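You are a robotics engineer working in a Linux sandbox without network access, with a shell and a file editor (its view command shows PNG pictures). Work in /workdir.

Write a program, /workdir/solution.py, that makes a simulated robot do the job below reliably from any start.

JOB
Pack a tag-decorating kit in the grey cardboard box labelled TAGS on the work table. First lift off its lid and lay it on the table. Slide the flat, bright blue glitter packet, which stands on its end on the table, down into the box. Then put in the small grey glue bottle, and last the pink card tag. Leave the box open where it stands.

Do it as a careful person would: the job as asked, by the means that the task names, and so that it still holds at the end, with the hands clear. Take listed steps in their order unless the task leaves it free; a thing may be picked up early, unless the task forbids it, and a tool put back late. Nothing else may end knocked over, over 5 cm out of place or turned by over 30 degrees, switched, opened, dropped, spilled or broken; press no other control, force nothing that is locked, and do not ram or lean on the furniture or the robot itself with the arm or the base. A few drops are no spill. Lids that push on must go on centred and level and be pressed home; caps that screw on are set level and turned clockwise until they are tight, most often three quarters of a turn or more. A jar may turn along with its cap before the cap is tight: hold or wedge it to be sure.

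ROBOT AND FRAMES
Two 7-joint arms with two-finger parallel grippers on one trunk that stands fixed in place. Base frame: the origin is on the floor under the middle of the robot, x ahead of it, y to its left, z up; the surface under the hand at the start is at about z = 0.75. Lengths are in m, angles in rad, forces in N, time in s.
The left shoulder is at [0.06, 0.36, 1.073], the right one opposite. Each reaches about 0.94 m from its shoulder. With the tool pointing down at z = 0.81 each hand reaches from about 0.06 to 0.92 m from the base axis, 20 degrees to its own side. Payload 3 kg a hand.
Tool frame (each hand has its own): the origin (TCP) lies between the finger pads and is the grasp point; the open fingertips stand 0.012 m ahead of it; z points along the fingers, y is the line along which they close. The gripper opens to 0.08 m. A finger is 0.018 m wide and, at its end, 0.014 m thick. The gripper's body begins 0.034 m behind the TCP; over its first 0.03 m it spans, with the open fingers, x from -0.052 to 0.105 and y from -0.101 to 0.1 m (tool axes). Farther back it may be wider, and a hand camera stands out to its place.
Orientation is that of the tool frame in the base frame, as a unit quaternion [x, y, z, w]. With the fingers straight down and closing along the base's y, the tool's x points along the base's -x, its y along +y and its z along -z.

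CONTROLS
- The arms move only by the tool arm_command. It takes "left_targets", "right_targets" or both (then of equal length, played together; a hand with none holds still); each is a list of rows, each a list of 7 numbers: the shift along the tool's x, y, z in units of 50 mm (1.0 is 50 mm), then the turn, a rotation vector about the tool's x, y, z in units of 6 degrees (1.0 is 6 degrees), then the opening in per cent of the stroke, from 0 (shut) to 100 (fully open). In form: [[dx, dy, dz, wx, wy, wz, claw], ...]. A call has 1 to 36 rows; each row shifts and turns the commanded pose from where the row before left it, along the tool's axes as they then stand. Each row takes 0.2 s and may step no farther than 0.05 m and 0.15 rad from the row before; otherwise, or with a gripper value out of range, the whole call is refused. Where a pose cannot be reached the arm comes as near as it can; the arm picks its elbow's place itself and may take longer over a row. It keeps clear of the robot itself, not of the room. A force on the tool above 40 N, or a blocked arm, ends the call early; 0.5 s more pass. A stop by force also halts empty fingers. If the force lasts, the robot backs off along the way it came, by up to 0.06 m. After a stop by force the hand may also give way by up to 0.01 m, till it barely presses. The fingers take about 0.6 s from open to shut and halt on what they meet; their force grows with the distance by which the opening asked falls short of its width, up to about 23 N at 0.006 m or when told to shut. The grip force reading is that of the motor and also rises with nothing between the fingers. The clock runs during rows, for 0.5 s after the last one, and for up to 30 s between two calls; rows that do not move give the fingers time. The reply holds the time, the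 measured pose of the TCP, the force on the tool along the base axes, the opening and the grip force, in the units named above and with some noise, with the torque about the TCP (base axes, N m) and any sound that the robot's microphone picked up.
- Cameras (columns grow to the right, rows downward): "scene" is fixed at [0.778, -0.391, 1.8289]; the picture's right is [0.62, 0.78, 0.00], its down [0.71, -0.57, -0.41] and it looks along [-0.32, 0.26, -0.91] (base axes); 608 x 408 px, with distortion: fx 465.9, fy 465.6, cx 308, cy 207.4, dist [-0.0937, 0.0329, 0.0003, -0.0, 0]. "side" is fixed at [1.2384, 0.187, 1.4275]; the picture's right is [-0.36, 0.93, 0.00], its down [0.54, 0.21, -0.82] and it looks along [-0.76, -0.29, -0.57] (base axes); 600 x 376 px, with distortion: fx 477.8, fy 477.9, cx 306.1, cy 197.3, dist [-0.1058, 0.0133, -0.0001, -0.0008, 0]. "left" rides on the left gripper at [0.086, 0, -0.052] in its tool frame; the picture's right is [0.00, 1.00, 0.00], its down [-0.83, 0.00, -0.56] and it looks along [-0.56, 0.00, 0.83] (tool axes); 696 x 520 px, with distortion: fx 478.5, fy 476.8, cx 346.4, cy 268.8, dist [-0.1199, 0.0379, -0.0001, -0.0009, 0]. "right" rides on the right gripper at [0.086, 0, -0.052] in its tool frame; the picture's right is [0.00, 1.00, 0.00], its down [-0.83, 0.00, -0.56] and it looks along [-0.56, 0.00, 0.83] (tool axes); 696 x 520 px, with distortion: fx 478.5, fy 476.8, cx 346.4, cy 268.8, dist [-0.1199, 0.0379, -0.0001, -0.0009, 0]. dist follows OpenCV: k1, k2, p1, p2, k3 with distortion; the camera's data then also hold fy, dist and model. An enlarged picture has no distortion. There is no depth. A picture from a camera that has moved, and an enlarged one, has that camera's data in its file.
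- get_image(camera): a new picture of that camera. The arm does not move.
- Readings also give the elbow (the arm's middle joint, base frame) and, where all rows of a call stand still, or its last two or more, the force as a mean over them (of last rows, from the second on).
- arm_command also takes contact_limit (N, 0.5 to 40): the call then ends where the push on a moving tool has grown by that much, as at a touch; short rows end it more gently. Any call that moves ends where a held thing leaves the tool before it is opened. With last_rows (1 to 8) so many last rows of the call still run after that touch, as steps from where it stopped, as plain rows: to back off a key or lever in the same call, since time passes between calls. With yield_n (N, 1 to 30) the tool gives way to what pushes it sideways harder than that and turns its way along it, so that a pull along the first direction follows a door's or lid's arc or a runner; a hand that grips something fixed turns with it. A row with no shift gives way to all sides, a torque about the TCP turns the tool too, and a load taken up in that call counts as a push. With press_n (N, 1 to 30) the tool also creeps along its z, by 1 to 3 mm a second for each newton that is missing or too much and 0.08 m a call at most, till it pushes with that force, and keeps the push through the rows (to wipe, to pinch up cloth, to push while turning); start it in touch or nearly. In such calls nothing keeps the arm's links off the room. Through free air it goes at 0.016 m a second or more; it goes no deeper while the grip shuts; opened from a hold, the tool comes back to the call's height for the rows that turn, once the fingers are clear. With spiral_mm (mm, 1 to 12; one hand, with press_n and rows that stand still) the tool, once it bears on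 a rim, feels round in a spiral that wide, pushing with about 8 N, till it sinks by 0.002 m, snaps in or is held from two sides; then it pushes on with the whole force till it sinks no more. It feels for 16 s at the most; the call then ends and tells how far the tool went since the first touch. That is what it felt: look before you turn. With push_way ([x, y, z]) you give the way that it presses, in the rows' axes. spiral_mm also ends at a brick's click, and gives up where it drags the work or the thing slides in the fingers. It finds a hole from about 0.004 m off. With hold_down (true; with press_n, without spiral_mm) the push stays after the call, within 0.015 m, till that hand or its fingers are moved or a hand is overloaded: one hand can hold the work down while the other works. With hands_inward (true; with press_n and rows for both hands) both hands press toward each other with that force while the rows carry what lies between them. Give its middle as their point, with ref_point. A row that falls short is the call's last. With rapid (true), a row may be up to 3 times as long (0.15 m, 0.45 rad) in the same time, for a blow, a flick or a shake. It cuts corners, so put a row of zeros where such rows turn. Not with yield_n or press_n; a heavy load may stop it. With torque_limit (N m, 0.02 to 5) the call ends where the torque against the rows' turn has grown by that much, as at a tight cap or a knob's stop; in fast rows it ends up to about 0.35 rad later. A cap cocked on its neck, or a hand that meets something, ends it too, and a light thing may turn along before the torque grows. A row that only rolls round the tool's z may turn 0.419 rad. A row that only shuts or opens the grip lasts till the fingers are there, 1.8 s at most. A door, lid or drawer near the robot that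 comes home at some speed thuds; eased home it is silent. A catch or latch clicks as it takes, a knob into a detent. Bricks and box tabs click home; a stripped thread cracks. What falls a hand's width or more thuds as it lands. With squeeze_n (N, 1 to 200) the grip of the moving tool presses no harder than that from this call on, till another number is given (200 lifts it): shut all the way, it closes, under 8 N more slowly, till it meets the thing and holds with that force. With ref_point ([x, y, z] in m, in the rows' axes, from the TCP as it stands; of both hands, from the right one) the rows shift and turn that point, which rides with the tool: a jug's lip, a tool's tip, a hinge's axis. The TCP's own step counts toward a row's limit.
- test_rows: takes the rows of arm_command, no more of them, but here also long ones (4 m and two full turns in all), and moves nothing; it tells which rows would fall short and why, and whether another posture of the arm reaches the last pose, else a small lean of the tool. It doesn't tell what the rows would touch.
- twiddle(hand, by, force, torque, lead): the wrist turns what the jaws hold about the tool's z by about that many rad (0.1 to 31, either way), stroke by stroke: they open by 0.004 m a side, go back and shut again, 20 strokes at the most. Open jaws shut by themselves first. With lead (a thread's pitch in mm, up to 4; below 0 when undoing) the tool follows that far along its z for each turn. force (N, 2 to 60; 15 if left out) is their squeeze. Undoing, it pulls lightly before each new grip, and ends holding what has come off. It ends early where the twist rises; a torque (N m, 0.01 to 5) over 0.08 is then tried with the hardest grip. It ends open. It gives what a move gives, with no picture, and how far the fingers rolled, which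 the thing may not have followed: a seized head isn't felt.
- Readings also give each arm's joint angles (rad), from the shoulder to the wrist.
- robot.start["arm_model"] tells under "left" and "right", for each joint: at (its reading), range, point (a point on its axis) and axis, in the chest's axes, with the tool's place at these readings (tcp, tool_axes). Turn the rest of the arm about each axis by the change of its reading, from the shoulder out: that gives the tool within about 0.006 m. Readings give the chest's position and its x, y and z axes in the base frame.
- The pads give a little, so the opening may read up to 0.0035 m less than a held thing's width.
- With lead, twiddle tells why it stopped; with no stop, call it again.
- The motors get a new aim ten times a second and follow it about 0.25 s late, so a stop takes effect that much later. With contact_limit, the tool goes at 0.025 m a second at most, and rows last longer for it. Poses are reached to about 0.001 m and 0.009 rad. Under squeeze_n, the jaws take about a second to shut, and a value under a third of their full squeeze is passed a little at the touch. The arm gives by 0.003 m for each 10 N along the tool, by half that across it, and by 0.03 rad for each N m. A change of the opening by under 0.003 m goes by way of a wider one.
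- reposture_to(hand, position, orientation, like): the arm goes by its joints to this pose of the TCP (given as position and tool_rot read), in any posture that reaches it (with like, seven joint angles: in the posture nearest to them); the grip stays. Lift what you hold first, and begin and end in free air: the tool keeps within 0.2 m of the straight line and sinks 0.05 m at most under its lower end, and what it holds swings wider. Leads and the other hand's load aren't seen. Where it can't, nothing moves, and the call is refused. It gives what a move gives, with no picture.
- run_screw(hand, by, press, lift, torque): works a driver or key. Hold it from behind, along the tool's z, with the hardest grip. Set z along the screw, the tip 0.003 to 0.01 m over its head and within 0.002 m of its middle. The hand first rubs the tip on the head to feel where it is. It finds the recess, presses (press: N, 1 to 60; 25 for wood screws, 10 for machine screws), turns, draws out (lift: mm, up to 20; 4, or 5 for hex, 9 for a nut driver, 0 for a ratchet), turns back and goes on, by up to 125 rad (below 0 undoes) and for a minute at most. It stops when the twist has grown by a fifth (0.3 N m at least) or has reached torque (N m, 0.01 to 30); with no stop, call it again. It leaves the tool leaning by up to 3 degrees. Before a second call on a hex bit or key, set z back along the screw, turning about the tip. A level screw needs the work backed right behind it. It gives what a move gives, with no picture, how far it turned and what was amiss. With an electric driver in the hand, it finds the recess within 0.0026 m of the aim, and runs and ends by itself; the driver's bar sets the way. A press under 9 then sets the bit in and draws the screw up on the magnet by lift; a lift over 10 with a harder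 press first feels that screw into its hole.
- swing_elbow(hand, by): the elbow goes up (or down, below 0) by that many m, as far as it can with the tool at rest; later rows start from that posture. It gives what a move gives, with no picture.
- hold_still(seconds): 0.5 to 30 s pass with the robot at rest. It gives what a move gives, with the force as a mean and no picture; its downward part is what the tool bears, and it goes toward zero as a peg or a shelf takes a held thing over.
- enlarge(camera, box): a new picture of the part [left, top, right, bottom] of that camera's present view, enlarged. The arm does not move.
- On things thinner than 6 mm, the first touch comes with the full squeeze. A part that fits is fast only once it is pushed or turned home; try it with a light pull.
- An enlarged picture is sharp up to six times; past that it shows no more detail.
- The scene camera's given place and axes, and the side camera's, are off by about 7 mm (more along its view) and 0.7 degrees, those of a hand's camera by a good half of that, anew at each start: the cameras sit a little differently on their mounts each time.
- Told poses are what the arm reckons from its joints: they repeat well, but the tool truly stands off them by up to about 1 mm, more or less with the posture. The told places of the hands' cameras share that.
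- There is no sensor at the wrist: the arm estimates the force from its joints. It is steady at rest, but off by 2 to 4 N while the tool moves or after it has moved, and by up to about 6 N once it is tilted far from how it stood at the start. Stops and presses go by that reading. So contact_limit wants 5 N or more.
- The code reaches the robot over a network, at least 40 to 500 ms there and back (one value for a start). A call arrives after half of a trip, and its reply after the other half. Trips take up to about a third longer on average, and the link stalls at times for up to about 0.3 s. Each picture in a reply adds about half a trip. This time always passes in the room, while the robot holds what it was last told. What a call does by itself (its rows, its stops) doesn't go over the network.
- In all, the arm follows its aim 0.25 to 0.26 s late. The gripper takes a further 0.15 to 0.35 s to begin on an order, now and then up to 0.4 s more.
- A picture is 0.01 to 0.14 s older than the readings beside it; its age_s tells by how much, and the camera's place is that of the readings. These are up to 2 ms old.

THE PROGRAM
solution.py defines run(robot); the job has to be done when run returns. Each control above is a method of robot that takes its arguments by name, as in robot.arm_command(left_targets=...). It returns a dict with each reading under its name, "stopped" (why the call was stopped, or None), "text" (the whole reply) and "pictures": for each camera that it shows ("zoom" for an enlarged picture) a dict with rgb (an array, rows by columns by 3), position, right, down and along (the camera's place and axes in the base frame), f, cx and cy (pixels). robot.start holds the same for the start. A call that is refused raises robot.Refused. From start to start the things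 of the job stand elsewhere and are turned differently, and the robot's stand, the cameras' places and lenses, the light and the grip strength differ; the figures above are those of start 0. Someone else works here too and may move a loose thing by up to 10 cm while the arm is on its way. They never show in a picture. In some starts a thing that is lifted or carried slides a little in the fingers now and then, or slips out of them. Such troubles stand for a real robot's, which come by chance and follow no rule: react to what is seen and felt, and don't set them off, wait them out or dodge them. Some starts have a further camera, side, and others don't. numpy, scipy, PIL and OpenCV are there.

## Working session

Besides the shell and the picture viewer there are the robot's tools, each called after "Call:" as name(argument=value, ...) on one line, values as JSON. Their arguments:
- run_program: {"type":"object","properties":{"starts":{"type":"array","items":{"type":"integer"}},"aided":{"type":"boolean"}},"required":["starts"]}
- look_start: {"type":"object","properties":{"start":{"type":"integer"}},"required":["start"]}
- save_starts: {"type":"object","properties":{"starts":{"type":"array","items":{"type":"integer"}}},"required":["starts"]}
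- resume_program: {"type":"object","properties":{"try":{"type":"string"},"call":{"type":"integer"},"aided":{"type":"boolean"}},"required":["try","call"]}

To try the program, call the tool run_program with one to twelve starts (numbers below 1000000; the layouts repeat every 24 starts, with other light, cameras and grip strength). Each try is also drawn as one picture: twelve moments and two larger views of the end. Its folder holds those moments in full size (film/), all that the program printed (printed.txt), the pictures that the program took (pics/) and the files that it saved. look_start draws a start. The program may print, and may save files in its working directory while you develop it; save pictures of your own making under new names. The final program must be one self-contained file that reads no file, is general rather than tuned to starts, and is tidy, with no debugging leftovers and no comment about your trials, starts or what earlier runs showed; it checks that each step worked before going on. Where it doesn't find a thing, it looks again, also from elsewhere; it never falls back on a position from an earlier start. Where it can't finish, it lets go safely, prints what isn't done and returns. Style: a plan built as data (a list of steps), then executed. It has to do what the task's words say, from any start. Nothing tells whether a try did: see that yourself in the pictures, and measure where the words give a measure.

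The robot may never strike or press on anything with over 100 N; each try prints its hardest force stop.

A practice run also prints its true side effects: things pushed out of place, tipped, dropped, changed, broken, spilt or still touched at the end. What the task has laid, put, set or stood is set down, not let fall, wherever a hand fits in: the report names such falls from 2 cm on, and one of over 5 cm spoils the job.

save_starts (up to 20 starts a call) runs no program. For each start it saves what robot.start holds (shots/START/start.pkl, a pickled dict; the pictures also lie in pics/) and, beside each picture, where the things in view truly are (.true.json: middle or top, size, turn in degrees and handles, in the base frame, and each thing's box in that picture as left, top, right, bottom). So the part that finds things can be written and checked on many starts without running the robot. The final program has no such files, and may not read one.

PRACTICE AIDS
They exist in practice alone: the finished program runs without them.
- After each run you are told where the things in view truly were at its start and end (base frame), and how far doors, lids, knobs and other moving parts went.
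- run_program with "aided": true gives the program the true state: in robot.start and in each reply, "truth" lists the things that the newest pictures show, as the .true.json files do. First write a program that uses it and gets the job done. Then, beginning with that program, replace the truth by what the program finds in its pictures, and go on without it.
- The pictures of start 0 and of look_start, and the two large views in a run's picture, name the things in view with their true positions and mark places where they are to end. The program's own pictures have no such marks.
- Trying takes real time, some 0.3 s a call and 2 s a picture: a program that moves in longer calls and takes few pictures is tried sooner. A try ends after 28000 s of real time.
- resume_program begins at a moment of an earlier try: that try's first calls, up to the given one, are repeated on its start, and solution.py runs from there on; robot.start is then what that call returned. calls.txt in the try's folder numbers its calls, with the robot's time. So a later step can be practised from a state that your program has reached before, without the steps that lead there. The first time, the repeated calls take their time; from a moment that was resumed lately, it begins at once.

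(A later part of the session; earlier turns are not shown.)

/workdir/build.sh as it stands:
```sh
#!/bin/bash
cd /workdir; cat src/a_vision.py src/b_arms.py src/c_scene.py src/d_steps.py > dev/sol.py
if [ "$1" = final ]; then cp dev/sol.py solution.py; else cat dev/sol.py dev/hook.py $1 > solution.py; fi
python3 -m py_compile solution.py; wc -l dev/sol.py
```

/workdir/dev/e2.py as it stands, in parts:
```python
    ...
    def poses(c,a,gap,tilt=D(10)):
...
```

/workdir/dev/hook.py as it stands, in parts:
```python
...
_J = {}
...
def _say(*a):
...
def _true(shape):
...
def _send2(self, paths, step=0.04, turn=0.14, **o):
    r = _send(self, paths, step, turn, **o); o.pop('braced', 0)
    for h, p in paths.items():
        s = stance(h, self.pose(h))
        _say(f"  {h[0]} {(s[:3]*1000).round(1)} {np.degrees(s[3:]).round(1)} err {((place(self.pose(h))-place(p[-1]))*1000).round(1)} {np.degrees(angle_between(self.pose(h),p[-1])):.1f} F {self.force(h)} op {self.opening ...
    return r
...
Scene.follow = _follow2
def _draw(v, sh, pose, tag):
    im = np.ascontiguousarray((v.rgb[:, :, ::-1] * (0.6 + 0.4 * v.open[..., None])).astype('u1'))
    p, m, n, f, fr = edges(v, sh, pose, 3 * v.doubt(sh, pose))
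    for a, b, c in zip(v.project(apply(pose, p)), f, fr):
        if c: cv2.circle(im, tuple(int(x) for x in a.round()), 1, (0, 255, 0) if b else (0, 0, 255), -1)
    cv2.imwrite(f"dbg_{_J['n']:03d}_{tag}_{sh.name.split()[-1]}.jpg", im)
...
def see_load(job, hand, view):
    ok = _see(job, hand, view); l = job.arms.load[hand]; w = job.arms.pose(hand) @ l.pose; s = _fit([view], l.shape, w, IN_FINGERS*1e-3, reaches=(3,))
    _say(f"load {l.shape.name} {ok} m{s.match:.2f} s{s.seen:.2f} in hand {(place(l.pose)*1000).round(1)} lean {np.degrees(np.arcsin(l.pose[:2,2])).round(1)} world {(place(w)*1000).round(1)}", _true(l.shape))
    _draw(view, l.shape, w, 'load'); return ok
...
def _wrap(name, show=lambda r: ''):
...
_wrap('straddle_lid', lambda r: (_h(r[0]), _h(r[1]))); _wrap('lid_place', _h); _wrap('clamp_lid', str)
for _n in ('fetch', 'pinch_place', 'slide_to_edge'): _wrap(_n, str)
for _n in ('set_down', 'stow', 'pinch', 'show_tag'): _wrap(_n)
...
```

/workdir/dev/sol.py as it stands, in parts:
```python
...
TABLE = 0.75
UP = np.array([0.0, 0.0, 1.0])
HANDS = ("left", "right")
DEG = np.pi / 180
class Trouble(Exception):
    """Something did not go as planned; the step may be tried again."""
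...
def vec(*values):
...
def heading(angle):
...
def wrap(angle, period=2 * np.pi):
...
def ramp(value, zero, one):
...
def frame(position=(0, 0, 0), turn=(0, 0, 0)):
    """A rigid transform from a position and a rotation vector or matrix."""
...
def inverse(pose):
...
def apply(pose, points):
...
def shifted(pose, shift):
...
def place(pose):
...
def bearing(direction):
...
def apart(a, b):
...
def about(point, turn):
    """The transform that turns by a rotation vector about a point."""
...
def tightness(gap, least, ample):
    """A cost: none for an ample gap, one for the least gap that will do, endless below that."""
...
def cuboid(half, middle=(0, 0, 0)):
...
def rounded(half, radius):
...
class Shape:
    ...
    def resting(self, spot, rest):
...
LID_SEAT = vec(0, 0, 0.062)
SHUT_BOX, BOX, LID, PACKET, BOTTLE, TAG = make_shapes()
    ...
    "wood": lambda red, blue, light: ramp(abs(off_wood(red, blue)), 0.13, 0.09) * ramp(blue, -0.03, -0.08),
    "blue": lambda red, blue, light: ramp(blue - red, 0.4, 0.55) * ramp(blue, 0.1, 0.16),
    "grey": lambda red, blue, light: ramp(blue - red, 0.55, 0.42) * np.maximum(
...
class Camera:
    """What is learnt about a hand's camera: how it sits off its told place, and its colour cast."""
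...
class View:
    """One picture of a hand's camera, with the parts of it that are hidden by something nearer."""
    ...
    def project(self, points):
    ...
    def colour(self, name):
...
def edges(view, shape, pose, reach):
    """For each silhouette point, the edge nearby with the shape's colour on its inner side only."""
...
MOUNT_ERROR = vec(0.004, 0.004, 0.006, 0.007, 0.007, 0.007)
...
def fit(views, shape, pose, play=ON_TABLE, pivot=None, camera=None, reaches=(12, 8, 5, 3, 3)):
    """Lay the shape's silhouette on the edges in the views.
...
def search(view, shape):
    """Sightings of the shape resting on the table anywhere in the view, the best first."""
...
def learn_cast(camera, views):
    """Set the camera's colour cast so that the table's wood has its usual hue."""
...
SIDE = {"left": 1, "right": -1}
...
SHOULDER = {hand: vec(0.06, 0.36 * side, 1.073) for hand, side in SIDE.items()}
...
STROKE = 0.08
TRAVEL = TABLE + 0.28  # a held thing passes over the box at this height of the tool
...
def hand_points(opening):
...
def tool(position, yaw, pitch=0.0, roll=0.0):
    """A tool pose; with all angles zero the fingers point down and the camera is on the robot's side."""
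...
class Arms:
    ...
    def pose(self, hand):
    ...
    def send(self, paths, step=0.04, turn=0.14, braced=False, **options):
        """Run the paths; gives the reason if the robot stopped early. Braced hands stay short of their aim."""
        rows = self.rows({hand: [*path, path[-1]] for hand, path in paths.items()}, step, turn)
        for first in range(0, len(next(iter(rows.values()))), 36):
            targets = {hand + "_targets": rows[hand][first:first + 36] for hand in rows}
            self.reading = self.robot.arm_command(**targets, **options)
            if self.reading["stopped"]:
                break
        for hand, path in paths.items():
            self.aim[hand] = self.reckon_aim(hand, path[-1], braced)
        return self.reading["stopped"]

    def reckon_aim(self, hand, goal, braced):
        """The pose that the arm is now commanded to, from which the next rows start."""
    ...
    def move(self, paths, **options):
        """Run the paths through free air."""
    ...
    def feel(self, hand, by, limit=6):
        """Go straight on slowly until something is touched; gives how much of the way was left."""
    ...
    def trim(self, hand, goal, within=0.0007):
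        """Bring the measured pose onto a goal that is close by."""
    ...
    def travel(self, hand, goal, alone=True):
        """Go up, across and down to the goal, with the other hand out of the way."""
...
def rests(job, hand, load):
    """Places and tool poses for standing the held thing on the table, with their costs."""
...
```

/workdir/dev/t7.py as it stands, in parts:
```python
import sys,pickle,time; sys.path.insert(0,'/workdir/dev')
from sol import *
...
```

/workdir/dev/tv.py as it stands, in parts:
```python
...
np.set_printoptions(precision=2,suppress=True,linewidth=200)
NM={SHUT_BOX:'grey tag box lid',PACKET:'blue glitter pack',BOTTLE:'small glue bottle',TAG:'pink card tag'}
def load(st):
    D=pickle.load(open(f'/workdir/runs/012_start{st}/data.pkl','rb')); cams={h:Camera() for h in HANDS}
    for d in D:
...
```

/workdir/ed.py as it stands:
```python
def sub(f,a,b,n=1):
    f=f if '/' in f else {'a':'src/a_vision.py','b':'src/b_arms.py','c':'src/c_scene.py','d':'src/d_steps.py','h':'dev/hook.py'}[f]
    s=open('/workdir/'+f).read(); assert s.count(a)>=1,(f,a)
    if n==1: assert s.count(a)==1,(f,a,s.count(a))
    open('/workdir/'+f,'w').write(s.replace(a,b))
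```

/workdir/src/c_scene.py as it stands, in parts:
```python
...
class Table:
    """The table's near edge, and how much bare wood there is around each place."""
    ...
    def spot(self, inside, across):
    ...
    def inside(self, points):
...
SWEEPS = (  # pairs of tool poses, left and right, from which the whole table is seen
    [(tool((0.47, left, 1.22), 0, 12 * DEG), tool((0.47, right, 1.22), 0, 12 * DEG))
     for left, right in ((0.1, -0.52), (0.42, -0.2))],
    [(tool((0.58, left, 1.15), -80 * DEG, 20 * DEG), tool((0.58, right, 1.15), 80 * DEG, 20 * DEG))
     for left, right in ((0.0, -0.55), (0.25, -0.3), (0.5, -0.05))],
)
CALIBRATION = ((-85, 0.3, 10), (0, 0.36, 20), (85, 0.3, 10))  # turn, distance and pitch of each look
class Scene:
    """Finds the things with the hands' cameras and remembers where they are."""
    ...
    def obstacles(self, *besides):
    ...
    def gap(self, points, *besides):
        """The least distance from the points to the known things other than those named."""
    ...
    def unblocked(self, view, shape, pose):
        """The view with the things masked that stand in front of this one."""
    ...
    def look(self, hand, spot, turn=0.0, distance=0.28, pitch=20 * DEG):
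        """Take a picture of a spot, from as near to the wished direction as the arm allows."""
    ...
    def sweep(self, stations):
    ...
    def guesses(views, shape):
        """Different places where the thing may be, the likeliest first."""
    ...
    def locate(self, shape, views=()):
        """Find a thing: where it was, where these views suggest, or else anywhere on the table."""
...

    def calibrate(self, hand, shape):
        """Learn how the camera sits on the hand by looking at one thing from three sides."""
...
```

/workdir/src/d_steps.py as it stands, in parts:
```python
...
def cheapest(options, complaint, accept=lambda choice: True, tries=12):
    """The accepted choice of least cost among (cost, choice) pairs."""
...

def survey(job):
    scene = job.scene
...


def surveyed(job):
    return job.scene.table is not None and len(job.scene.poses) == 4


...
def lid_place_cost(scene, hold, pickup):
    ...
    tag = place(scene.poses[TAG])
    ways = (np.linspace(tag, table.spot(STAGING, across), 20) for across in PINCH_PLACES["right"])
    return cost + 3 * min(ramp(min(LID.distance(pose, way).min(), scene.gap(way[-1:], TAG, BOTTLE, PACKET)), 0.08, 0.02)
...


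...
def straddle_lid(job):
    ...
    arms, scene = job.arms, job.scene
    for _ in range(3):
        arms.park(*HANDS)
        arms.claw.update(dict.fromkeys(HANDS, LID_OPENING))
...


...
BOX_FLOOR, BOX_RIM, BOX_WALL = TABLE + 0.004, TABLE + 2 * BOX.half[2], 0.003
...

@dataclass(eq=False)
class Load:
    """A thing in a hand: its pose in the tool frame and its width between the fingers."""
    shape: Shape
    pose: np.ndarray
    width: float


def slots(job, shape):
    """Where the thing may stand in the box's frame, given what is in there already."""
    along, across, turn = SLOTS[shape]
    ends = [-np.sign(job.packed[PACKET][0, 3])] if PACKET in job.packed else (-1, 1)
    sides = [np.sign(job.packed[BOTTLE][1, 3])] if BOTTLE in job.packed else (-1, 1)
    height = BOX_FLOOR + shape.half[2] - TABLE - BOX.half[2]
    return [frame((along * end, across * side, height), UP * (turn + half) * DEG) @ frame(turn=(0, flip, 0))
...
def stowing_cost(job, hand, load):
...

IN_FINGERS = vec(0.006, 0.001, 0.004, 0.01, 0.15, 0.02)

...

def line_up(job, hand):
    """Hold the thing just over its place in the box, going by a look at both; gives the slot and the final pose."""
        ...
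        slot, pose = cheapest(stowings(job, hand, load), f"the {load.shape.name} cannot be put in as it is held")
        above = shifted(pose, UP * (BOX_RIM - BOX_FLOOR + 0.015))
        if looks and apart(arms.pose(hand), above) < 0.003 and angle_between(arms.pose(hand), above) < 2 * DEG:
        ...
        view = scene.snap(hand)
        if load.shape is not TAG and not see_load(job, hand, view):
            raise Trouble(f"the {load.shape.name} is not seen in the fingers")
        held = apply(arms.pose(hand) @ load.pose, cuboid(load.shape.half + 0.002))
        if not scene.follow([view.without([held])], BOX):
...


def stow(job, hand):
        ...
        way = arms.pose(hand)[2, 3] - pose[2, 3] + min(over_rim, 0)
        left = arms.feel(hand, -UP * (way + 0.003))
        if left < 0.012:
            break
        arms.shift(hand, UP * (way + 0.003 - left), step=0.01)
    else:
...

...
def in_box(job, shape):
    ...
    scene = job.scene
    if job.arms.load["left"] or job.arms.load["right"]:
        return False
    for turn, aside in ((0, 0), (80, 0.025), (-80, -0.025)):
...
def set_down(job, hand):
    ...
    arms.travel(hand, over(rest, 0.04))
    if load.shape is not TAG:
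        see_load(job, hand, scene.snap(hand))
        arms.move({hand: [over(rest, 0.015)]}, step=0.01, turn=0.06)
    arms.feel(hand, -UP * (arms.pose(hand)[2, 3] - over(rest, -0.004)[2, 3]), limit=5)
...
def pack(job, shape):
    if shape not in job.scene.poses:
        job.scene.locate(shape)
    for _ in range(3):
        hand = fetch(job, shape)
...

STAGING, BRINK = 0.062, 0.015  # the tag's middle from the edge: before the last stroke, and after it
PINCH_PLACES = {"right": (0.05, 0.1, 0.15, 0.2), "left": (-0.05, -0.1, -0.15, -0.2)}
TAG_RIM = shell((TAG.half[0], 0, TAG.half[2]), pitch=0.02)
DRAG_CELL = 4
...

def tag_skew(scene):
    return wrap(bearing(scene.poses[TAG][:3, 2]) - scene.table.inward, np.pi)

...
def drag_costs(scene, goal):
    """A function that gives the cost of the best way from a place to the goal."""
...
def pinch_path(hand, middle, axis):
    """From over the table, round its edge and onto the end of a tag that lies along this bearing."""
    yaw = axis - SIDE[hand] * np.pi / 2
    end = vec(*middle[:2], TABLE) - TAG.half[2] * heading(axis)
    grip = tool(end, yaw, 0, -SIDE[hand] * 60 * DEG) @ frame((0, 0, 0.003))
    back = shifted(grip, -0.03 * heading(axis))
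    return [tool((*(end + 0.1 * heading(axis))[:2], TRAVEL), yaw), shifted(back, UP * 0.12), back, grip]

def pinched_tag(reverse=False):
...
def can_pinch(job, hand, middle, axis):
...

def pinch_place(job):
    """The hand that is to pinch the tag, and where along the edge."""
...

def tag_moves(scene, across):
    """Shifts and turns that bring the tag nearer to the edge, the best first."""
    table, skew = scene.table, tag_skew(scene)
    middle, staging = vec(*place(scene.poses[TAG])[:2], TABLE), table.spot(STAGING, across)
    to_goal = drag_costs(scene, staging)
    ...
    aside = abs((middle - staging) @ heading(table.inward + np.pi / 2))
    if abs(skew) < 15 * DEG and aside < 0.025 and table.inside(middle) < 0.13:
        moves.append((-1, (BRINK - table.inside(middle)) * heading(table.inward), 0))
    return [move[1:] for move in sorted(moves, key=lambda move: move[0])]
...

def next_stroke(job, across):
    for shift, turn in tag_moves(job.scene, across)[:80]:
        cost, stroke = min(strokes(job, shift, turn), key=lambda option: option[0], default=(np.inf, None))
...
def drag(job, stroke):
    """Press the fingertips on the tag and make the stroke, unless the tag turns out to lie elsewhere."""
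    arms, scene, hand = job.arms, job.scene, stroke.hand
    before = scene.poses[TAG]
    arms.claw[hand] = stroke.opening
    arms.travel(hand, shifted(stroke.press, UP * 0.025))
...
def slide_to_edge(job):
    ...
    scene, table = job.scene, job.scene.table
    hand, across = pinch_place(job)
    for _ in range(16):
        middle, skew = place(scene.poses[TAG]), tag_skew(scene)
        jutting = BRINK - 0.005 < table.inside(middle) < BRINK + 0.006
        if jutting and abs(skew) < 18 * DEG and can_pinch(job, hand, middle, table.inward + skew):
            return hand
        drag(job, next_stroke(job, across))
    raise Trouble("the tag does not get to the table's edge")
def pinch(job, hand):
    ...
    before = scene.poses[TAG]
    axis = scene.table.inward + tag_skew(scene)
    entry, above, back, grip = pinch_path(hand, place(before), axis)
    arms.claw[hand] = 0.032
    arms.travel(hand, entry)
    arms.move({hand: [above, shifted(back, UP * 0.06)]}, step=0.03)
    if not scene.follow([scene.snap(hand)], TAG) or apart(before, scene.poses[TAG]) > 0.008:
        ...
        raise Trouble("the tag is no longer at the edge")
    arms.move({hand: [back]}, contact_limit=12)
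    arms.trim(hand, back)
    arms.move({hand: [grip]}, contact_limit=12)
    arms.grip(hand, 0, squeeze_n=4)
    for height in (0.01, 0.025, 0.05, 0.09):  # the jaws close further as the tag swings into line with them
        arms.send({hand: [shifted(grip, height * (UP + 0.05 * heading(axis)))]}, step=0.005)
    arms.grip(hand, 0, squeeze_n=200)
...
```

View /workdir/pics/a.png

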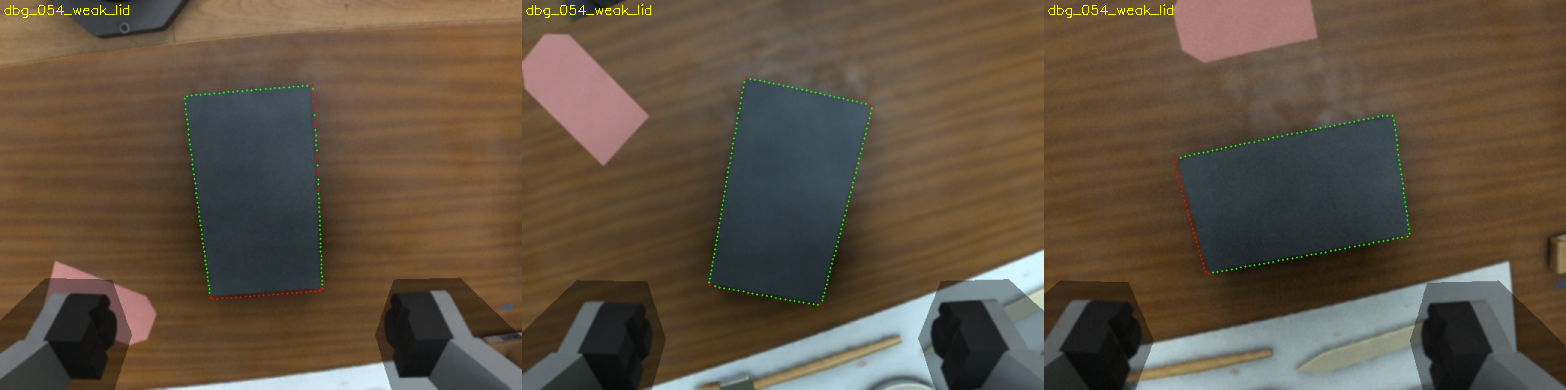

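```bash
cd /workdir; cat dev/tv.py | head -30; cat > dev/t8.py <<'E'
import sys,pickle,copy,numpy as np
sys.path.insert(0,'/workdir/dev'); import sol; from sol import *
np.set_printoptions(precision=1,suppress=True,linewidth=200)
N={SHUT_BOX:'grey tag box lid',TAG:'pink card tag',PACKET:'blue glitter pack'}
_edges=sol.edges
def edges2(view,shape,pose,reach):
    view.colour(shape.colour); view.colour('grey'); v=copy.copy(view); v.rgb=view.lin; return _edges(v,shape,pose,reach)
sol.edges=edges2
for g in (1,1.6,2.2):
    Z=[];E=[]
    for st in range(24,36):
        D=pickle.load(open(f'/workdir/runs/012_start{st}/data.pkl','rb')); cams={h:Camera() for h in HANDS}; tr={}
        for d in D:
            for t in d['truth']: tr[t['name']]=t
            d['v']=View(d['P'],cams[d['hand']]); d['v'].lin=cv2.GaussianBlur(255*(np.asarray(d['P']['rgb'],np.float32)/255)**g,(0,0),0.8)
        z=[];e=[]
        for h,sh in (('right',SHUT_BOX),('left',TAG)):
            learn_cast(cams[h],[d['v'] for d in D if d['hand']==h and d['tag']=='survey'])
            vs=[d['v'] for d in D if d['hand']==h and d['tag']=='cal']
            s=fit(vs,sh,search(vs[1],sh)[0].pose,camera=cams[h],reaches=(20,12,8,5,3,3)); z+=[cams[h].mount[2]*1000,s.match*100]; e+=list((place(s.pose)-tr[N[sh]]['centre'])[:2]*1000)
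        v=[d['v'] for d in D if d['tag']=='pack'][0]; s=search(v,PACKET)[0]; s2=fit([v],PACKET,s.pose,vec(.05,.05,.05,1e-5,1e-5,.5)); z.append((s2.pose[2,3]-s.pose[2,3])*1000)
        Z.append(z);E.append(e)
    Z=np.array(Z);E=np.array(E); print(g,'z mean',Z.mean(0),'sd',Z.std(0),'err',E.mean(0),E.std(0)); print(Z[:,[0,2,4]].T)
E
python3 dev/t8.py
```

```text
import sys,pickle,time; sys.path.insert(0,'/workdir/src')
from a_vision import *
np.set_printoptions(precision=2,suppress=True,linewidth=200)
NM={SHUT_BOX:'grey tag box lid',PACKET:'blue glitter pack',BOTTLE:'small glue bottle',TAG:'pink card tag'}
def load(st):
    D=pickle.load(open(f'/workdir/runs/012_start{st}/data.pkl','rb')); cams={h:Camera() for h in HANDS}
    for d in D:
        v=d['v']=View(d['P'],cams[d['hand']]); T=frame(*d['pose'])
        for f in finger_bodies(d['opening'],0.005): v.hide(apply(T,f))
    for h in HANDS: learn_cast(cams[h],[d['v'] for d in D if d['hand']==h and d['tag']=='survey'])
    tr={t['name']:t for t in D[-1]['truth']}
    return D,cams,tr
def err(s,sh,tr):
    t=tr[NM[sh]]; y=np.degrees(bearing(s.pose[:3,0]))-t['yaw']-(90 if sh is TAG else 0)
    return np.array([*(place(s.pose)[:2]-t['centre'][:2])*1000,0 if sh is BOTTLE else wrap(y,180)])
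def draw(im,v,sh,pose,reach=3):
    p,m,n,f,fr=edges(v,sh,pose,reach); px=v.project(apply(pose,p))
    for a,b,c in zip(px,f,fr):
        if c: cv2.circle(im,tuple(int(x) for x in a.round()),1,(0,255,0) if b else (0,0,255),-1)
1 z mean [-1.2 97.3 -0.5 98.6  0.1] sd [3.4 1.7 4.  4.7 0.3] err [-0.  -0.1 -0.  -0.1] [0.5 0.9 0.5 0.6]
[[ 0.3 -6.  -4.8 -7.5  0.7 -2.7  3.8  2.8 -3.6  1.1  0.8  0.8]
 [ 2.2  1.9 -5.6  1.5 -2.4  1.9 -0.7  0.4 -3.6 -5.2 -5.   8.7]
 [ 0.3  0.3 -0.  -0.4  0.1  0.5  0.3  0.   0.2  0.1  0.3 -0.4]]
1.6 z mean [-1.1 96.7 -0.9 98.6 -0. ] sd [3.4 2.1 4.  4.7 0.2] err [ 0.  -0.  -0.  -0.1] [0.6 0.9 0.5 0.6]
[[ 0.4 -5.9 -4.7 -7.4  0.6 -2.6  3.9  2.8 -3.5  1.2  0.8  0.8]
 [ 1.8  1.6 -5.9  0.9 -2.7  1.5 -1.  -0.2 -4.  -5.5 -5.5  8.5]
 [ 0.2  0.  -0.3 -0.4 -0.   0.4  0.1 -0.2 -0.1  0.   0.2 -0.3]]
2.2 z mean [-1.1 96.  -1.2 98.6 -0.3] sd [3.4 2.5 4.  4.7 0.2] err [ 0.  -0.  -0.  -0.1] [0.6 0.9 0.5 0.6]
[[ 0.5 -5.8 -4.6 -7.2  0.5 -2.5  3.9  3.  -3.3  1.3  0.8  0.7]
 [ 1.4  1.4 -6.1  0.4 -3.   1.1 -1.2 -0.6 -4.4 -5.8 -5.9  8.3]
 [-0.1 -0.4 -0.6 -0.5 -0.2  0.2 -0.2 -0.4 -0.6 -0.2  0.1 -0.2]]
```

```bash
cd /workdir; cat > dev/lp.py <<'E'
import sys,json,glob,re,cv2,numpy as np
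sys.path.insert(0,'/workdir/dev'); import sol; from sol import *
np.set_printoptions(precision=1,suppress=True,linewidth=200)
def pic(f):
    d=json.load(open(f[:-4]+'.json')); d['rgb']=cv2.imread(f)[:,:,::-1].copy(); return d
def runviews(r):
    cams={h:Camera() for h in HANDS}; fs=[f for f in sorted(glob.glob(f'/workdir/runs/{r}/pics/*.png')) if '/000_' not in f]
    V=[View(pic(f),cams[f[:-4].split('_')[-1]]) for f in fs]
    for v,f in zip(V,fs): v.name=f.split('/')[-1][:-4]
    for h in HANDS: learn_cast(cams[h],[v for v in V[:4] if v.camera is cams[h]])
    l=[l for l in open(f'/workdir/runs/{r}/log.txt') if '] edge ' in l]
    if l:
        for h,m in zip(HANDS,re.findall(r'array\(\[(.*?)\]\)',l[0])): cams[h].mount=np.array(m.split(','),float)/1000
    return V,cams
E
cat > dev/t9.py <<'E'
from lp import *
for r in ('016_start52','016_start57','016_start63','016_start61','016_start71','016_start48'):
    V,cams=runviews(r); print(r,[c.mount[2]*1000 for c in cams.values()])
    for v in V[4:22]:
        for sh in (LID,TAG):
            s=search(v,sh)
            if s and s[0].seen>0.95 and s[0].match>0.45:
                s2=fit([v],sh,s[0].pose,vec(.05,.05,.05,1e-5,1e-5,.5))
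                if s2.match>0.9: print('  ',v.name,sh.name,'%.2f'%s[0].match,'dz %.1f'%((s2.pose[2,3]-s[0].pose[2,3])*1000),'dist %.0f'%(1000*apart(v.eye,s2.pose)))
E
cd dev; python3 t9.py
```

```text
016_start52 [np.float64(2.1), np.float64(-4.4)]
   015_left card tag 1.00 dz -0.4 dist 279
   018_left card tag 1.00 dz -0.2 dist 297
   020_left card tag 1.00 dz 0.4 dist 360
   023_left card tag 1.00 dz -0.1 dist 301
   061_left card tag 0.99 dz 0.4 dist 406
   072_left lid 0.51 dz -4.5 dist 283
   074_left lid 0.71 dz -4.6 dist 282
016_start57 [np.float64(6.0), np.float64(-1.3)]
   015_left card tag 1.00 dz 0.0 dist 275
   017_left card tag 1.00 dz -0.4 dist 296
   020_left card tag 1.00 dz 0.6 dist 354
   022_left card tag 1.00 dz 0.1 dist 295
   059_left card tag 0.99 dz -0.7 dist 412
   069_left lid 0.54 dz -3.8 dist 279
   072_left lid 0.79 dz -4.5 dist 279
016_start63 [np.float64(7.7), np.float64(-2.9)]
   015_left card tag 1.00 dz 0.0 dist 274
   017_left card tag 1.00 dz -0.7 dist 292
   020_left card tag 1.00 dz 0.6 dist 355
   022_left card tag 1.00 dz 0.6 dist 296
   059_left card tag 1.00 dz -1.2 dist 352
   060_right card tag 1.00 dz 2.4 dist 341
   070_left lid 0.68 dz -4.5 dist 278
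016_start61 [np.float64(11.3), np.float64(1.7)]
   015_left card tag 0.99 dz 0.1 dist 269
   017_left card tag 0.99 dz 0.5 dist 289
   020_left card tag 1.00 dz 0.8 dist 350
   022_left card tag 0.99 dz -0.6 dist 292
   059_right card tag 0.99 dz -0.8 dist 522
   068_right lid 0.99 dz -1.1 dist 280
016_start71 [np.float64(5.2), np.float64(0.4)]
   011_right card tag 1.00 dz 3.2 dist 400
   013_right card tag 1.00 dz 3.6 dist 277
   017_left card tag 1.00 dz -0.4 dist 295
   020_left card tag 1.00 dz 0.5 dist 354
   022_left card tag 1.00 dz 0.1 dist 294
   029_right card tag 1.00 dz 3.2 dist 473
   059_left card tag 1.00 dz -1.7 dist 417
   069_left lid 0.75 dz -3.8 dist 280
016_start48 [np.float64(4.4), np.float64(-2.3)]
   015_left card tag 1.00 dz 0.1 dist 278
   018_left card tag 1.00 dz -0.0 dist 298
   020_left card tag 1.00 dz 0.4 dist 356
   023_left card tag 1.00 dz -0.2 dist 296
   027_right card tag 1.00 dz 2.7 dist 364
   029_right card tag 0.92 dz 2.8 dist 481
   039_left card tag 1.00 dz 0.1 dist 335
   070_left lid 0.81 dz -3.9 dist 281
```

```bash
cd /workdir; cat > dev/t10.py <<'E'
from lp import *
np.set_printoptions(precision=2)
out=[]
for r in ('016_start52','016_start57','016_start63','016_start61','016_start71','016_start48','016_start49','016_start65','016_start67','016_start59'):
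    V,cams=runviews(r); L=open(f'/workdir/runs/{r}/log.txt').read().split('] edge ')[0]
    n=4+L.count('follow '); V=V[:n]; SH=(SHUT_BOX,TAG,PACKET,BOTTLE); P={}
    for sh in SH:
        m=re.findall(r'follow '+sh.name+r' True .*?\[(.*?)\] x(\S+)',L)[-1]; p=np.array(m[0].split(),float)/1000
        P[sh]=sh.resting(p,frame(turn=UP*float(m[1])*DEG)@sh.rests[0])
    M=[]
    for v in V:
        for sh in SH:
            if not (0<v.project(place(P[sh]))[0]<696 and 0<v.project(place(P[sh]))[1]<400): continue
            s=fit([v],sh,P[sh])
            if s.match>0.7 and s.seen>0.6:
                pts,px,nn,f,fr=edges(v,sh,s.pose,3); k=f&fr; M.append((v,SH.index(sh),pts[k],px[k],nn[k]))
    x0=np.concatenate([cams['left'].mount,cams['right'].mount,np.zeros(12+4)])
    def res(x):
        cams['left'].mount=x[:6]; cams['right'].mount=x[6:12]; R=[x[:12]/np.tile(MOUNT_ERROR,2)]
        for v,i,pts,px,nn in M:
            d=x[12+3*i:15+3*i]; pose=shifted(about(place(P[SH[i]]),UP*d[2]),(d[0],d[1],0))@P[SH[i]]; w=apply(pose,pts)
            R.append(((v.project(w)-px)*nn).sum(1)+x[24+i]*478/apply(inverse(v.eye),w)[:,2])
        return np.concatenate(R)
    s=least_squares(res,x0,loss='soft_l1',f_scale=0.7,x_scale=0.001); print(r,len(M),'z',x0[[2,8]]*1000,'->',s.x[[2,8]]*1000,'grow mm',s.x[24:]*1000,'rms %.2f'%np.median(abs(s.fun))); out.append(s.x[[2,8,24,25,26,27]]-np.r_[x0[[2,8]],0,0,0,0])
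print(np.mean(out,0)*1000,np.std(out,0)*1000)
E
cd dev; python3 t10.py
```

```text
016_start52 23 z [ 2.1 -4.4] -> [ 0.48 -2.6 ] grow mm [-0.43  0.16 -0.3  -0.19] rms 0.22
016_start57 25 z [ 6.  -1.3] -> [4.72 0.55] grow mm [-0.52  0.13 -0.36 -0.09] rms 0.25
016_start63 22 z [ 7.7 -2.9] -> [ 5.49 -0.72] grow mm [-0.47  0.28 -0.33 -0.18] rms 0.26
016_start61 21 z [11.3  1.7] -> [10.41  3.54] grow mm [-0.48  0.15 -0.37 -0.04] rms 0.25
016_start71 23 z [5.2 0.4] -> [5.07 3.26] grow mm [-0.64  0.02 -0.38 -0.16] rms 0.21
016_start48 26 z [ 4.4 -2.3] -> [3.34 0.19] grow mm [-0.56  0.11 -0.27 -0.02] rms 0.21
016_start49 26 z [ 0.6 -0.7] -> [-0.15  1.08] grow mm [-0.44  0.07 -0.28 -0.1 ] rms 0.21
016_start65 22 z [ 3.1 -4.6] -> [ 2.37 -2.78] grow mm [-0.39  0.12 -0.28 -0.24] rms 0.21
016_start67 24 z [0.4 0.4] -> [-0.4   2.15] grow mm [-0.43  0.1  -0.3  -0.03] rms 0.26
016_start59 24 z [ 1.8 -0.9] -> [0.56 0.73] grow mm [-0.4   0.15 -0.38  0.23] rms 0.24
[-1.07  2.   -0.48  0.13 -0.32 -0.08] [0.54 0.37 0.07 0.06 0.04 0.13]
```

```bash
cd /workdir; python3 - <<'E'
from ed import sub
sub('a','[cuboid(box), cuboid(lid, LID_SEAT)]','[rounded(box, 0.0014), rounded(lid, 0.0014) + LID_SEAT]')
sub('a','box, [cuboid(box)]','box, [rounded(box, 0.0014)]')
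sub('a','lid, [cuboid(lid)]','lid, [rounded(lid, 0.0014)]')
sub('a','rounded(packet, 0.0025)','rounded(packet, 0.0036)')
sub('a','((0.028, -0.05), (0.028, 0.036), (0.015, 0.05))','((0.0281, -0.0501), (0.0281, 0.0361), (0.0151, 0.0501))')
E
./build.sh; cd dev; python3 t10.py
```

```text
1553 dev/sol.py
016_start52 23 z [ 2.1 -4.4] -> [ 0.39 -2.48] grow mm [-0.13  0.07 -0.05 -0.2 ] rms 0.21
016_start57 25 z [ 6.  -1.3] -> [4.72 0.64] grow mm [-0.26  0.02 -0.08 -0.09] rms 0.23
016_start63 22 z [ 7.7 -2.9] -> [ 5.43 -0.31] grow mm [-0.17  0.18 -0.05 -0.2 ] rms 0.25
016_start61 21 z [11.3  1.7] -> [10.29  3.65] grow mm [-0.12  0.06 -0.11 -0.05] rms 0.23
016_start71 22 z [5.2 0.4] -> [5.26 3.49] grow mm [-0.32 -0.1  -0.14 -0.17] rms 0.19
016_start48 26 z [ 4.4 -2.3] -> [3.44 0.38] grow mm [-0.24 -0.01 -0.05 -0.03] rms 0.20
016_start49 26 z [ 0.6 -0.7] -> [-0.17  1.54] grow mm [-0.13 -0.04 -0.11 -0.1 ] rms 0.20
016_start65 22 z [ 3.1 -4.6] -> [ 2.41 -2.41] grow mm [-0.07  0.   -0.06 -0.24] rms 0.21
016_start67 24 z [0.4 0.4] -> [-0.38  2.64] grow mm [-0.15 -0.01 -0.08 -0.03] rms 0.25
016_start59 24 z [ 1.8 -0.9] -> [0.55 1.12] grow mm [-0.15  0.05 -0.11  0.23] rms 0.22
[-1.07  2.29 -0.17  0.02 -0.08 -0.09] [0.59 0.37 0.07 0.07 0.03 0.13]
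```

```bash
cd /workdir; python3 - <<'E'
from ed import sub
sub('a','0.0014)','0.002)',0)
sub('a','rounded(packet, 0.0036)','rounded(packet, 0.0038)')
sub('a','''ramp(blue - red, 0.4, 0.55) * ramp(blue, 0.1, 0.16),''','''ramp(blue - red, 0.4, 0.55) * ramp(blue, 0.1, 0.16) * ramp(light, 2.9, 3.3),''')
# calibration straight from the far guess
s=open('src/c_scene.py').read(); i=s.index('    def calibrate(self')
s=s[:i]+'''    def calibrate(self, hand, shape, guess):
        """Learn how the camera sits on the hand by looking at one thing from three sides; tells whether that worked."""
        camera = self.cameras[hand]
        views = [self.unblocked(self.look(hand, place(guess), turn * DEG, distance, pitch * DEG), shape, guess)
                 for turn, distance, pitch in CALIBRATION]
        sighting = fit(views, shape, guess, camera=camera, reaches=(16, 20, 12, 8, 5, 3, 3))
        agreed = sighting.match > 0.8 and sighting.seen > 0.6 and np.all(abs(camera.mount) < 4 * MOUNT_ERROR)
        if agreed:
            self.poses[shape] = sighting.pose
        else:
            camera.mount = np.zeros(6)
        return agreed
'''
open('src/c_scene.py','w').write(s)
s=open('src/d_steps.py').read(); i=s.index('def survey(job)'); j=s.index('def surveyed')
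s=s[:i]+'''THINGS = (SHUT_BOX, TAG, PACKET, BOTTLE)


def survey(job):
    scene, views = job.scene, []
    for stations in SWEEPS:
        views += scene.sweep(stations)
        for camera in scene.cameras.values():
            learn_cast(camera, [view for view in views if view.camera is camera])
        marks = [(shape, guess) for shape in (SHUT_BOX, TAG) for guess in scene.guesses(views, shape)]
        scene.poses = dict(reversed(marks))
        for hand, camera in scene.cameras.items():
            for shape, guess in sorted(marks, key=lambda mark: (mark[1] is not scene.poses[mark[0]],
                                                                abs(mark[1][1, 3] - SHOULDER[hand][1]))):
                if camera.mount.any() or scene.calibrate(hand, shape, guess):
                    break
        if all(camera.mount.any() for camera in scene.cameras.values()):
            break
    else:
        raise Trouble("neither the box nor the tag is seen well")
    for shape in THINGS:
        scene.locate(shape, views)
    scene.table = Table(scene.views, [apply(pose, cuboid(shape.half + 0.008)) for shape, pose in scene.obstacles()])


'''+s[j:]
open('src/d_steps.py','w').write(s)
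sub('d','len(job.scene.poses) == 4','all(shape in job.scene.poses for shape in THINGS)')
# lost loads
sub('b','''            self.aim[hand] = self.reckon_aim(hand, path[-1], braced)
''','''            self.aim[hand] = self.reckon_aim(hand, path[-1], braced)
            if "left the tool" in (self.reading["stopped"] or ""):
                self.load[hand] = None
''')
# in-hand fit
s=open('src/d_steps.py').read(); i=s.index('IN_FINGERS = '); j=s.index('def line_up')
s=s[:i]+'''SAGGED = vec(1e-4, 1e-4, 0.004, 0.001, 0.001, 0.003)
SWIVELLED = vec(0.006, 0.001, 0.004, 0.01, 0.15, 0.02)


def see_load(job, hand, view):
    """Measure how the thing sits in the fingers; tells whether it was seen. It may have sagged or swivelled."""
    load, grip = job.arms.load[hand], job.arms.pose(hand)
    best = fit([view], load.shape, grip @ load.pose, SAGGED)
    for turn, slip in itertools.product(vec(0, -8, 8, -20, 20, -35, 35) * DEG, (0, 0.008)):
        if best.match > 0.85:
            break
        sighting = fit([view], load.shape, grip @ frame((0, 0, slip), (0, turn, 0)) @ load.pose, SWIVELLED, grip)
        best = sighting if sighting.match > best.match + 0.15 and sighting.good else best
    if best.good:
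        load.pose = inverse(grip) @ best.pose
    return best.good


'''+s[j:]
open('src/d_steps.py','w').write(s)
sub('d','''        if load.shape is not TAG and not see_load(job, hand, view):
            raise Trouble(f"the {load.shape.name} is not seen in the fingers")
''','''        if load.shape is not TAG:
            see_load(job, hand, view)
''')
sub('d','''def line_up(job, hand):''','''def line_up(job, hand, aside):''')
sub('d','''        above = shifted(pose, UP * (BOX_RIM - BOX_FLOOR + 0.015))''','''        above = shifted(pose, UP * (BOX_RIM - BOX_FLOOR + 0.015) + aside * scene.poses[BOX][:3, 1])''')
sub('d','''    for _ in range(3):
        slot, pose = line_up(job, hand)''','''    for aside in (0, 0.002, -0.002, 0.004, -0.004):
        slot, pose = line_up(job, hand, aside)''')
sub('d','''        left = arms.feel(hand, -UP * (way + 0.003))
''','''        left = arms.feel(hand, -UP * (way + 0.003))
        if not arms.load[hand]:
            raise Trouble(f"the {load.shape.name} slipped out of the fingers")
''')
sub('d','''    if job.arms.load["left"] or job.arms.load["right"]:
        return False''','''    if shape in scene.poses or any(job.arms.load.values()):
        return False''')
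sub('d','''    if shape not in job.scene.poses:
        job.scene.locate(shape)
    for _''','''    if shape not in job.scene.poses:
        job.scene.locate(shape)
    for _''')
# the tag
sub('d','''STAGING, BRINK = 0.062, 0.015  # the tag's middle from the edge: before the last stroke, and after it
PINCH_PLACES = {"right": (0.05, 0.1, 0.15, 0.2), "left": (-0.05, -0.1, -0.15, -0.2)}
''','''STAGING, BRINK = 0.066, 0.021  # the tag's middle from the edge: before the last stroke, and after it
PINCH_ROLL = 56 * DEG
''')
sub('d','''@dataclass(eq=False)
class Stroke:''','''@dataclass(eq=False)
class Berth:
    """A place along the table's edge where a hand can pinch the tag, and how the tag has to be turned there."""
    hand: str
    across: float
    skew: float


BERTHS = [Berth(hand, -SIDE[hand] * across, -SIDE[hand] * 25 * DEG * (across > 0.17))
          for hand in HANDS for across in np.arange(-0.1, 0.31, 0.05)]


@dataclass(eq=False)
class Stroke:''')
sub('d','''def tag_skew(scene):
    return wrap(bearing(scene.poses[TAG][:3, 2]) - scene.table.inward, np.pi)''','''def tag_axis(scene):
    """The bearing of the tag's length, away from the robot."""
    return scene.table.inward + wrap(bearing(scene.poses[TAG][:3, 2]) - scene.table.inward, np.pi)''')
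sub('d','''    """From over the table, round its edge and onto the end of a tag that lies along this bearing."""''','''    """From over the table down to the end of a tag that lies along this bearing, one finger passing behind it."""''')
sub('d','''    grip = tool(end, yaw, 0, -SIDE[hand] * 60 * DEG) @ frame((0, 0, 0.003))
    back = shifted(grip, -0.03 * heading(axis))
    return [tool((*(end + 0.1 * heading(axis))[:2], TRAVEL), yaw), shifted(back, UP * 0.12), back, grip]''',
'''    grip = tool(end, yaw, 0, -SIDE[hand] * PINCH_ROLL) @ frame((0, 0, 0.003))
    return [tool((*(end + 0.1 * heading(axis))[:2], TRAVEL), yaw), shifted(grip, UP * 0.17), shifted(grip, UP * 0.06), grip]''')
s=open('src/d_steps.py').read(); i=s.index('def pinch_place'); j=s.index('def tag_moves')
s=s[:i]+'''def choose_berth(job):
    scene, table = job.scene, job.scene.table
    to_tag = drag_costs(scene, vec(*place(scene.poses[TAG])[:2], TABLE))
    options = []
    for berth in BERTHS:
        way = np.linspace(table.spot(STAGING, berth.across), table.spot(BRINK, berth.across), 5)
        points = apply(pinch_path(berth.hand, way[-1], table.inward + berth.skew)[-1], hand_points(STROKE))
        room = tightness(scene.gap(way, TAG), 0.04, 0.11) + tightness(scene.gap(points, TAG), 0.01, 0.04)
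        effort = 0.3 * stowing_cost(job, berth.hand, pinched_tag()) + abs(berth.across + 0.1 * SIDE[berth.hand])
        options.append((to_tag(way[0]) + room + effort, berth))
    return cheapest(options, "there is no free stretch of the table's edge", tries=len(BERTHS),
                    accept=lambda berth: can_pinch(job, berth.hand, table.spot(BRINK, berth.across), table.inward + berth.skew))


'''+s[j:]
open('src/d_steps.py','w').write(s)
sub('d','''def tag_moves(scene, across):''','''def tag_moves(scene, berth):''')
sub('d','''    table, skew = scene.table, tag_skew(scene)
    middle, staging = vec(*place(scene.poses[TAG])[:2], TABLE), table.spot(STAGING, across)''','''    table = scene.table
    skew = wrap(tag_axis(scene) - table.inward - berth.skew, np.pi)
    middle, staging = vec(*place(scene.poses[TAG])[:2], TABLE), table.spot(STAGING, berth.across)''')
sub('d','''    if abs(skew) < 15 * DEG and aside < 0.025 and table.inside(middle) < 0.13:
        moves.append((-1, (BRINK - table.inside(middle)) * heading(table.inward), 0))''','''    if abs(skew) < 10 * DEG and aside < 0.025 and table.inside(middle) < 0.13:
        moves.append((-1, table.spot(BRINK, berth.across) - middle, 0))''')
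sub('d','''def next_stroke(job, across):
    for shift, turn in tag_moves(job.scene, across)[:80]:''','''def next_stroke(job, berth):
    for shift, turn in tag_moves(job.scene, berth)[:80]:''')
sub('d','''    hand, across = pinch_place(job)
    for _ in range(16):
        middle, skew = place(scene.poses[TAG]), tag_skew(scene)
        jutting = BRINK - 0.005 < table.inside(middle) < BRINK + 0.006
        if jutting and abs(skew) < 18 * DEG and can_pinch(job, hand, middle, table.inward + skew):
            return hand
        drag(job, next_stroke(job, across))''','''    berth = choose_berth(job)
    for _ in range(16):
        middle, axis = place(scene.poses[TAG]), tag_axis(scene)
        jutting = table.inside(middle) < BRINK + 0.005 and abs(axis - table.inward) < 35 * DEG
        if jutting and can_pinch(job, berth.hand, middle, axis):
            return berth.hand
        before = scene.poses[TAG]
        drag(job, next_stroke(job, berth))''')
sub('d','''        before = scene.poses[TAG]
        drag(job, next_stroke(job, berth))''','''        drag(job, next_stroke(job, berth))''')
sub('d','''    axis = scene.table.inward + tag_skew(scene)
    entry, above, back, grip = pinch_path(hand, place(before), axis)
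    arms.claw[hand] = 0.032
    arms.travel(hand, entry)
    arms.move({hand: [above, shifted(back, UP * 0.06)]}, step=0.03)''','''    axis = tag_axis(scene)
    entry, above, hover, grip = pinch_path(hand, place(before), axis)
    arms.claw[hand] = STROKE
    arms.travel(hand, entry)
    arms.move({hand: [above, hover]}, step=0.03)''')
sub('d','''    arms.move({hand: [back]}, contact_limit=12)
    arms.trim(hand, back)
    arms.move({hand: [grip]}, contact_limit=12)
    arms.grip(hand, 0, squeeze_n=4)''','''    arms.move({hand: [grip]}, contact_limit=12)
    arms.trim(hand, grip, within=0.001)
    arms.grip(hand, 0.032)
    arms.grip(hand, 0, squeeze_n=4)''')
sub('d','''    ways = (np.linspace(tag, table.spot(STAGING, across), 20) for across in PINCH_PLACES["right"])''','''    ways = (np.linspace(tag, table.spot(STAGING, across), 20) for across in (0.05, 0.1, 0.15, 0.2, 0.25))''')
sub('h',"for _n in ('fetch', 'pinch_place', 'slide_to_edge'): _wrap(_n, str)","for _n in ('fetch', 'choose_berth', 'slide_to_edge'): _wrap(_n, str)")
sub('h',"IN_FINGERS*1e-3","SWIVELLED*1e-3")
sub('h',"""o or '', (r or '')[:110])""","""o or '', (r or '')[:60], self.reading[h + '_wrist_torque'] if r else '')""")
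sub('h',"def _draw(v","""_cal = Scene.calibrate
def _cal2(self, hand, shape, guess):
    ok = _cal(self, hand, shape, guess); s = _J['last']; _say(f"calibrate {hand} {shape.name} {ok} m{s.match:.2f} s{s.seen:.2f} {(place(s.pose)*1000).round(1)}", _true(shape)); return ok
Scene.calibrate = _cal2
def _draw(v""")
E
./build.sh; grep -n 'tag_skew\|PINCH_PLACES' src/*.py
```

```text
1581 dev/sol.py
```

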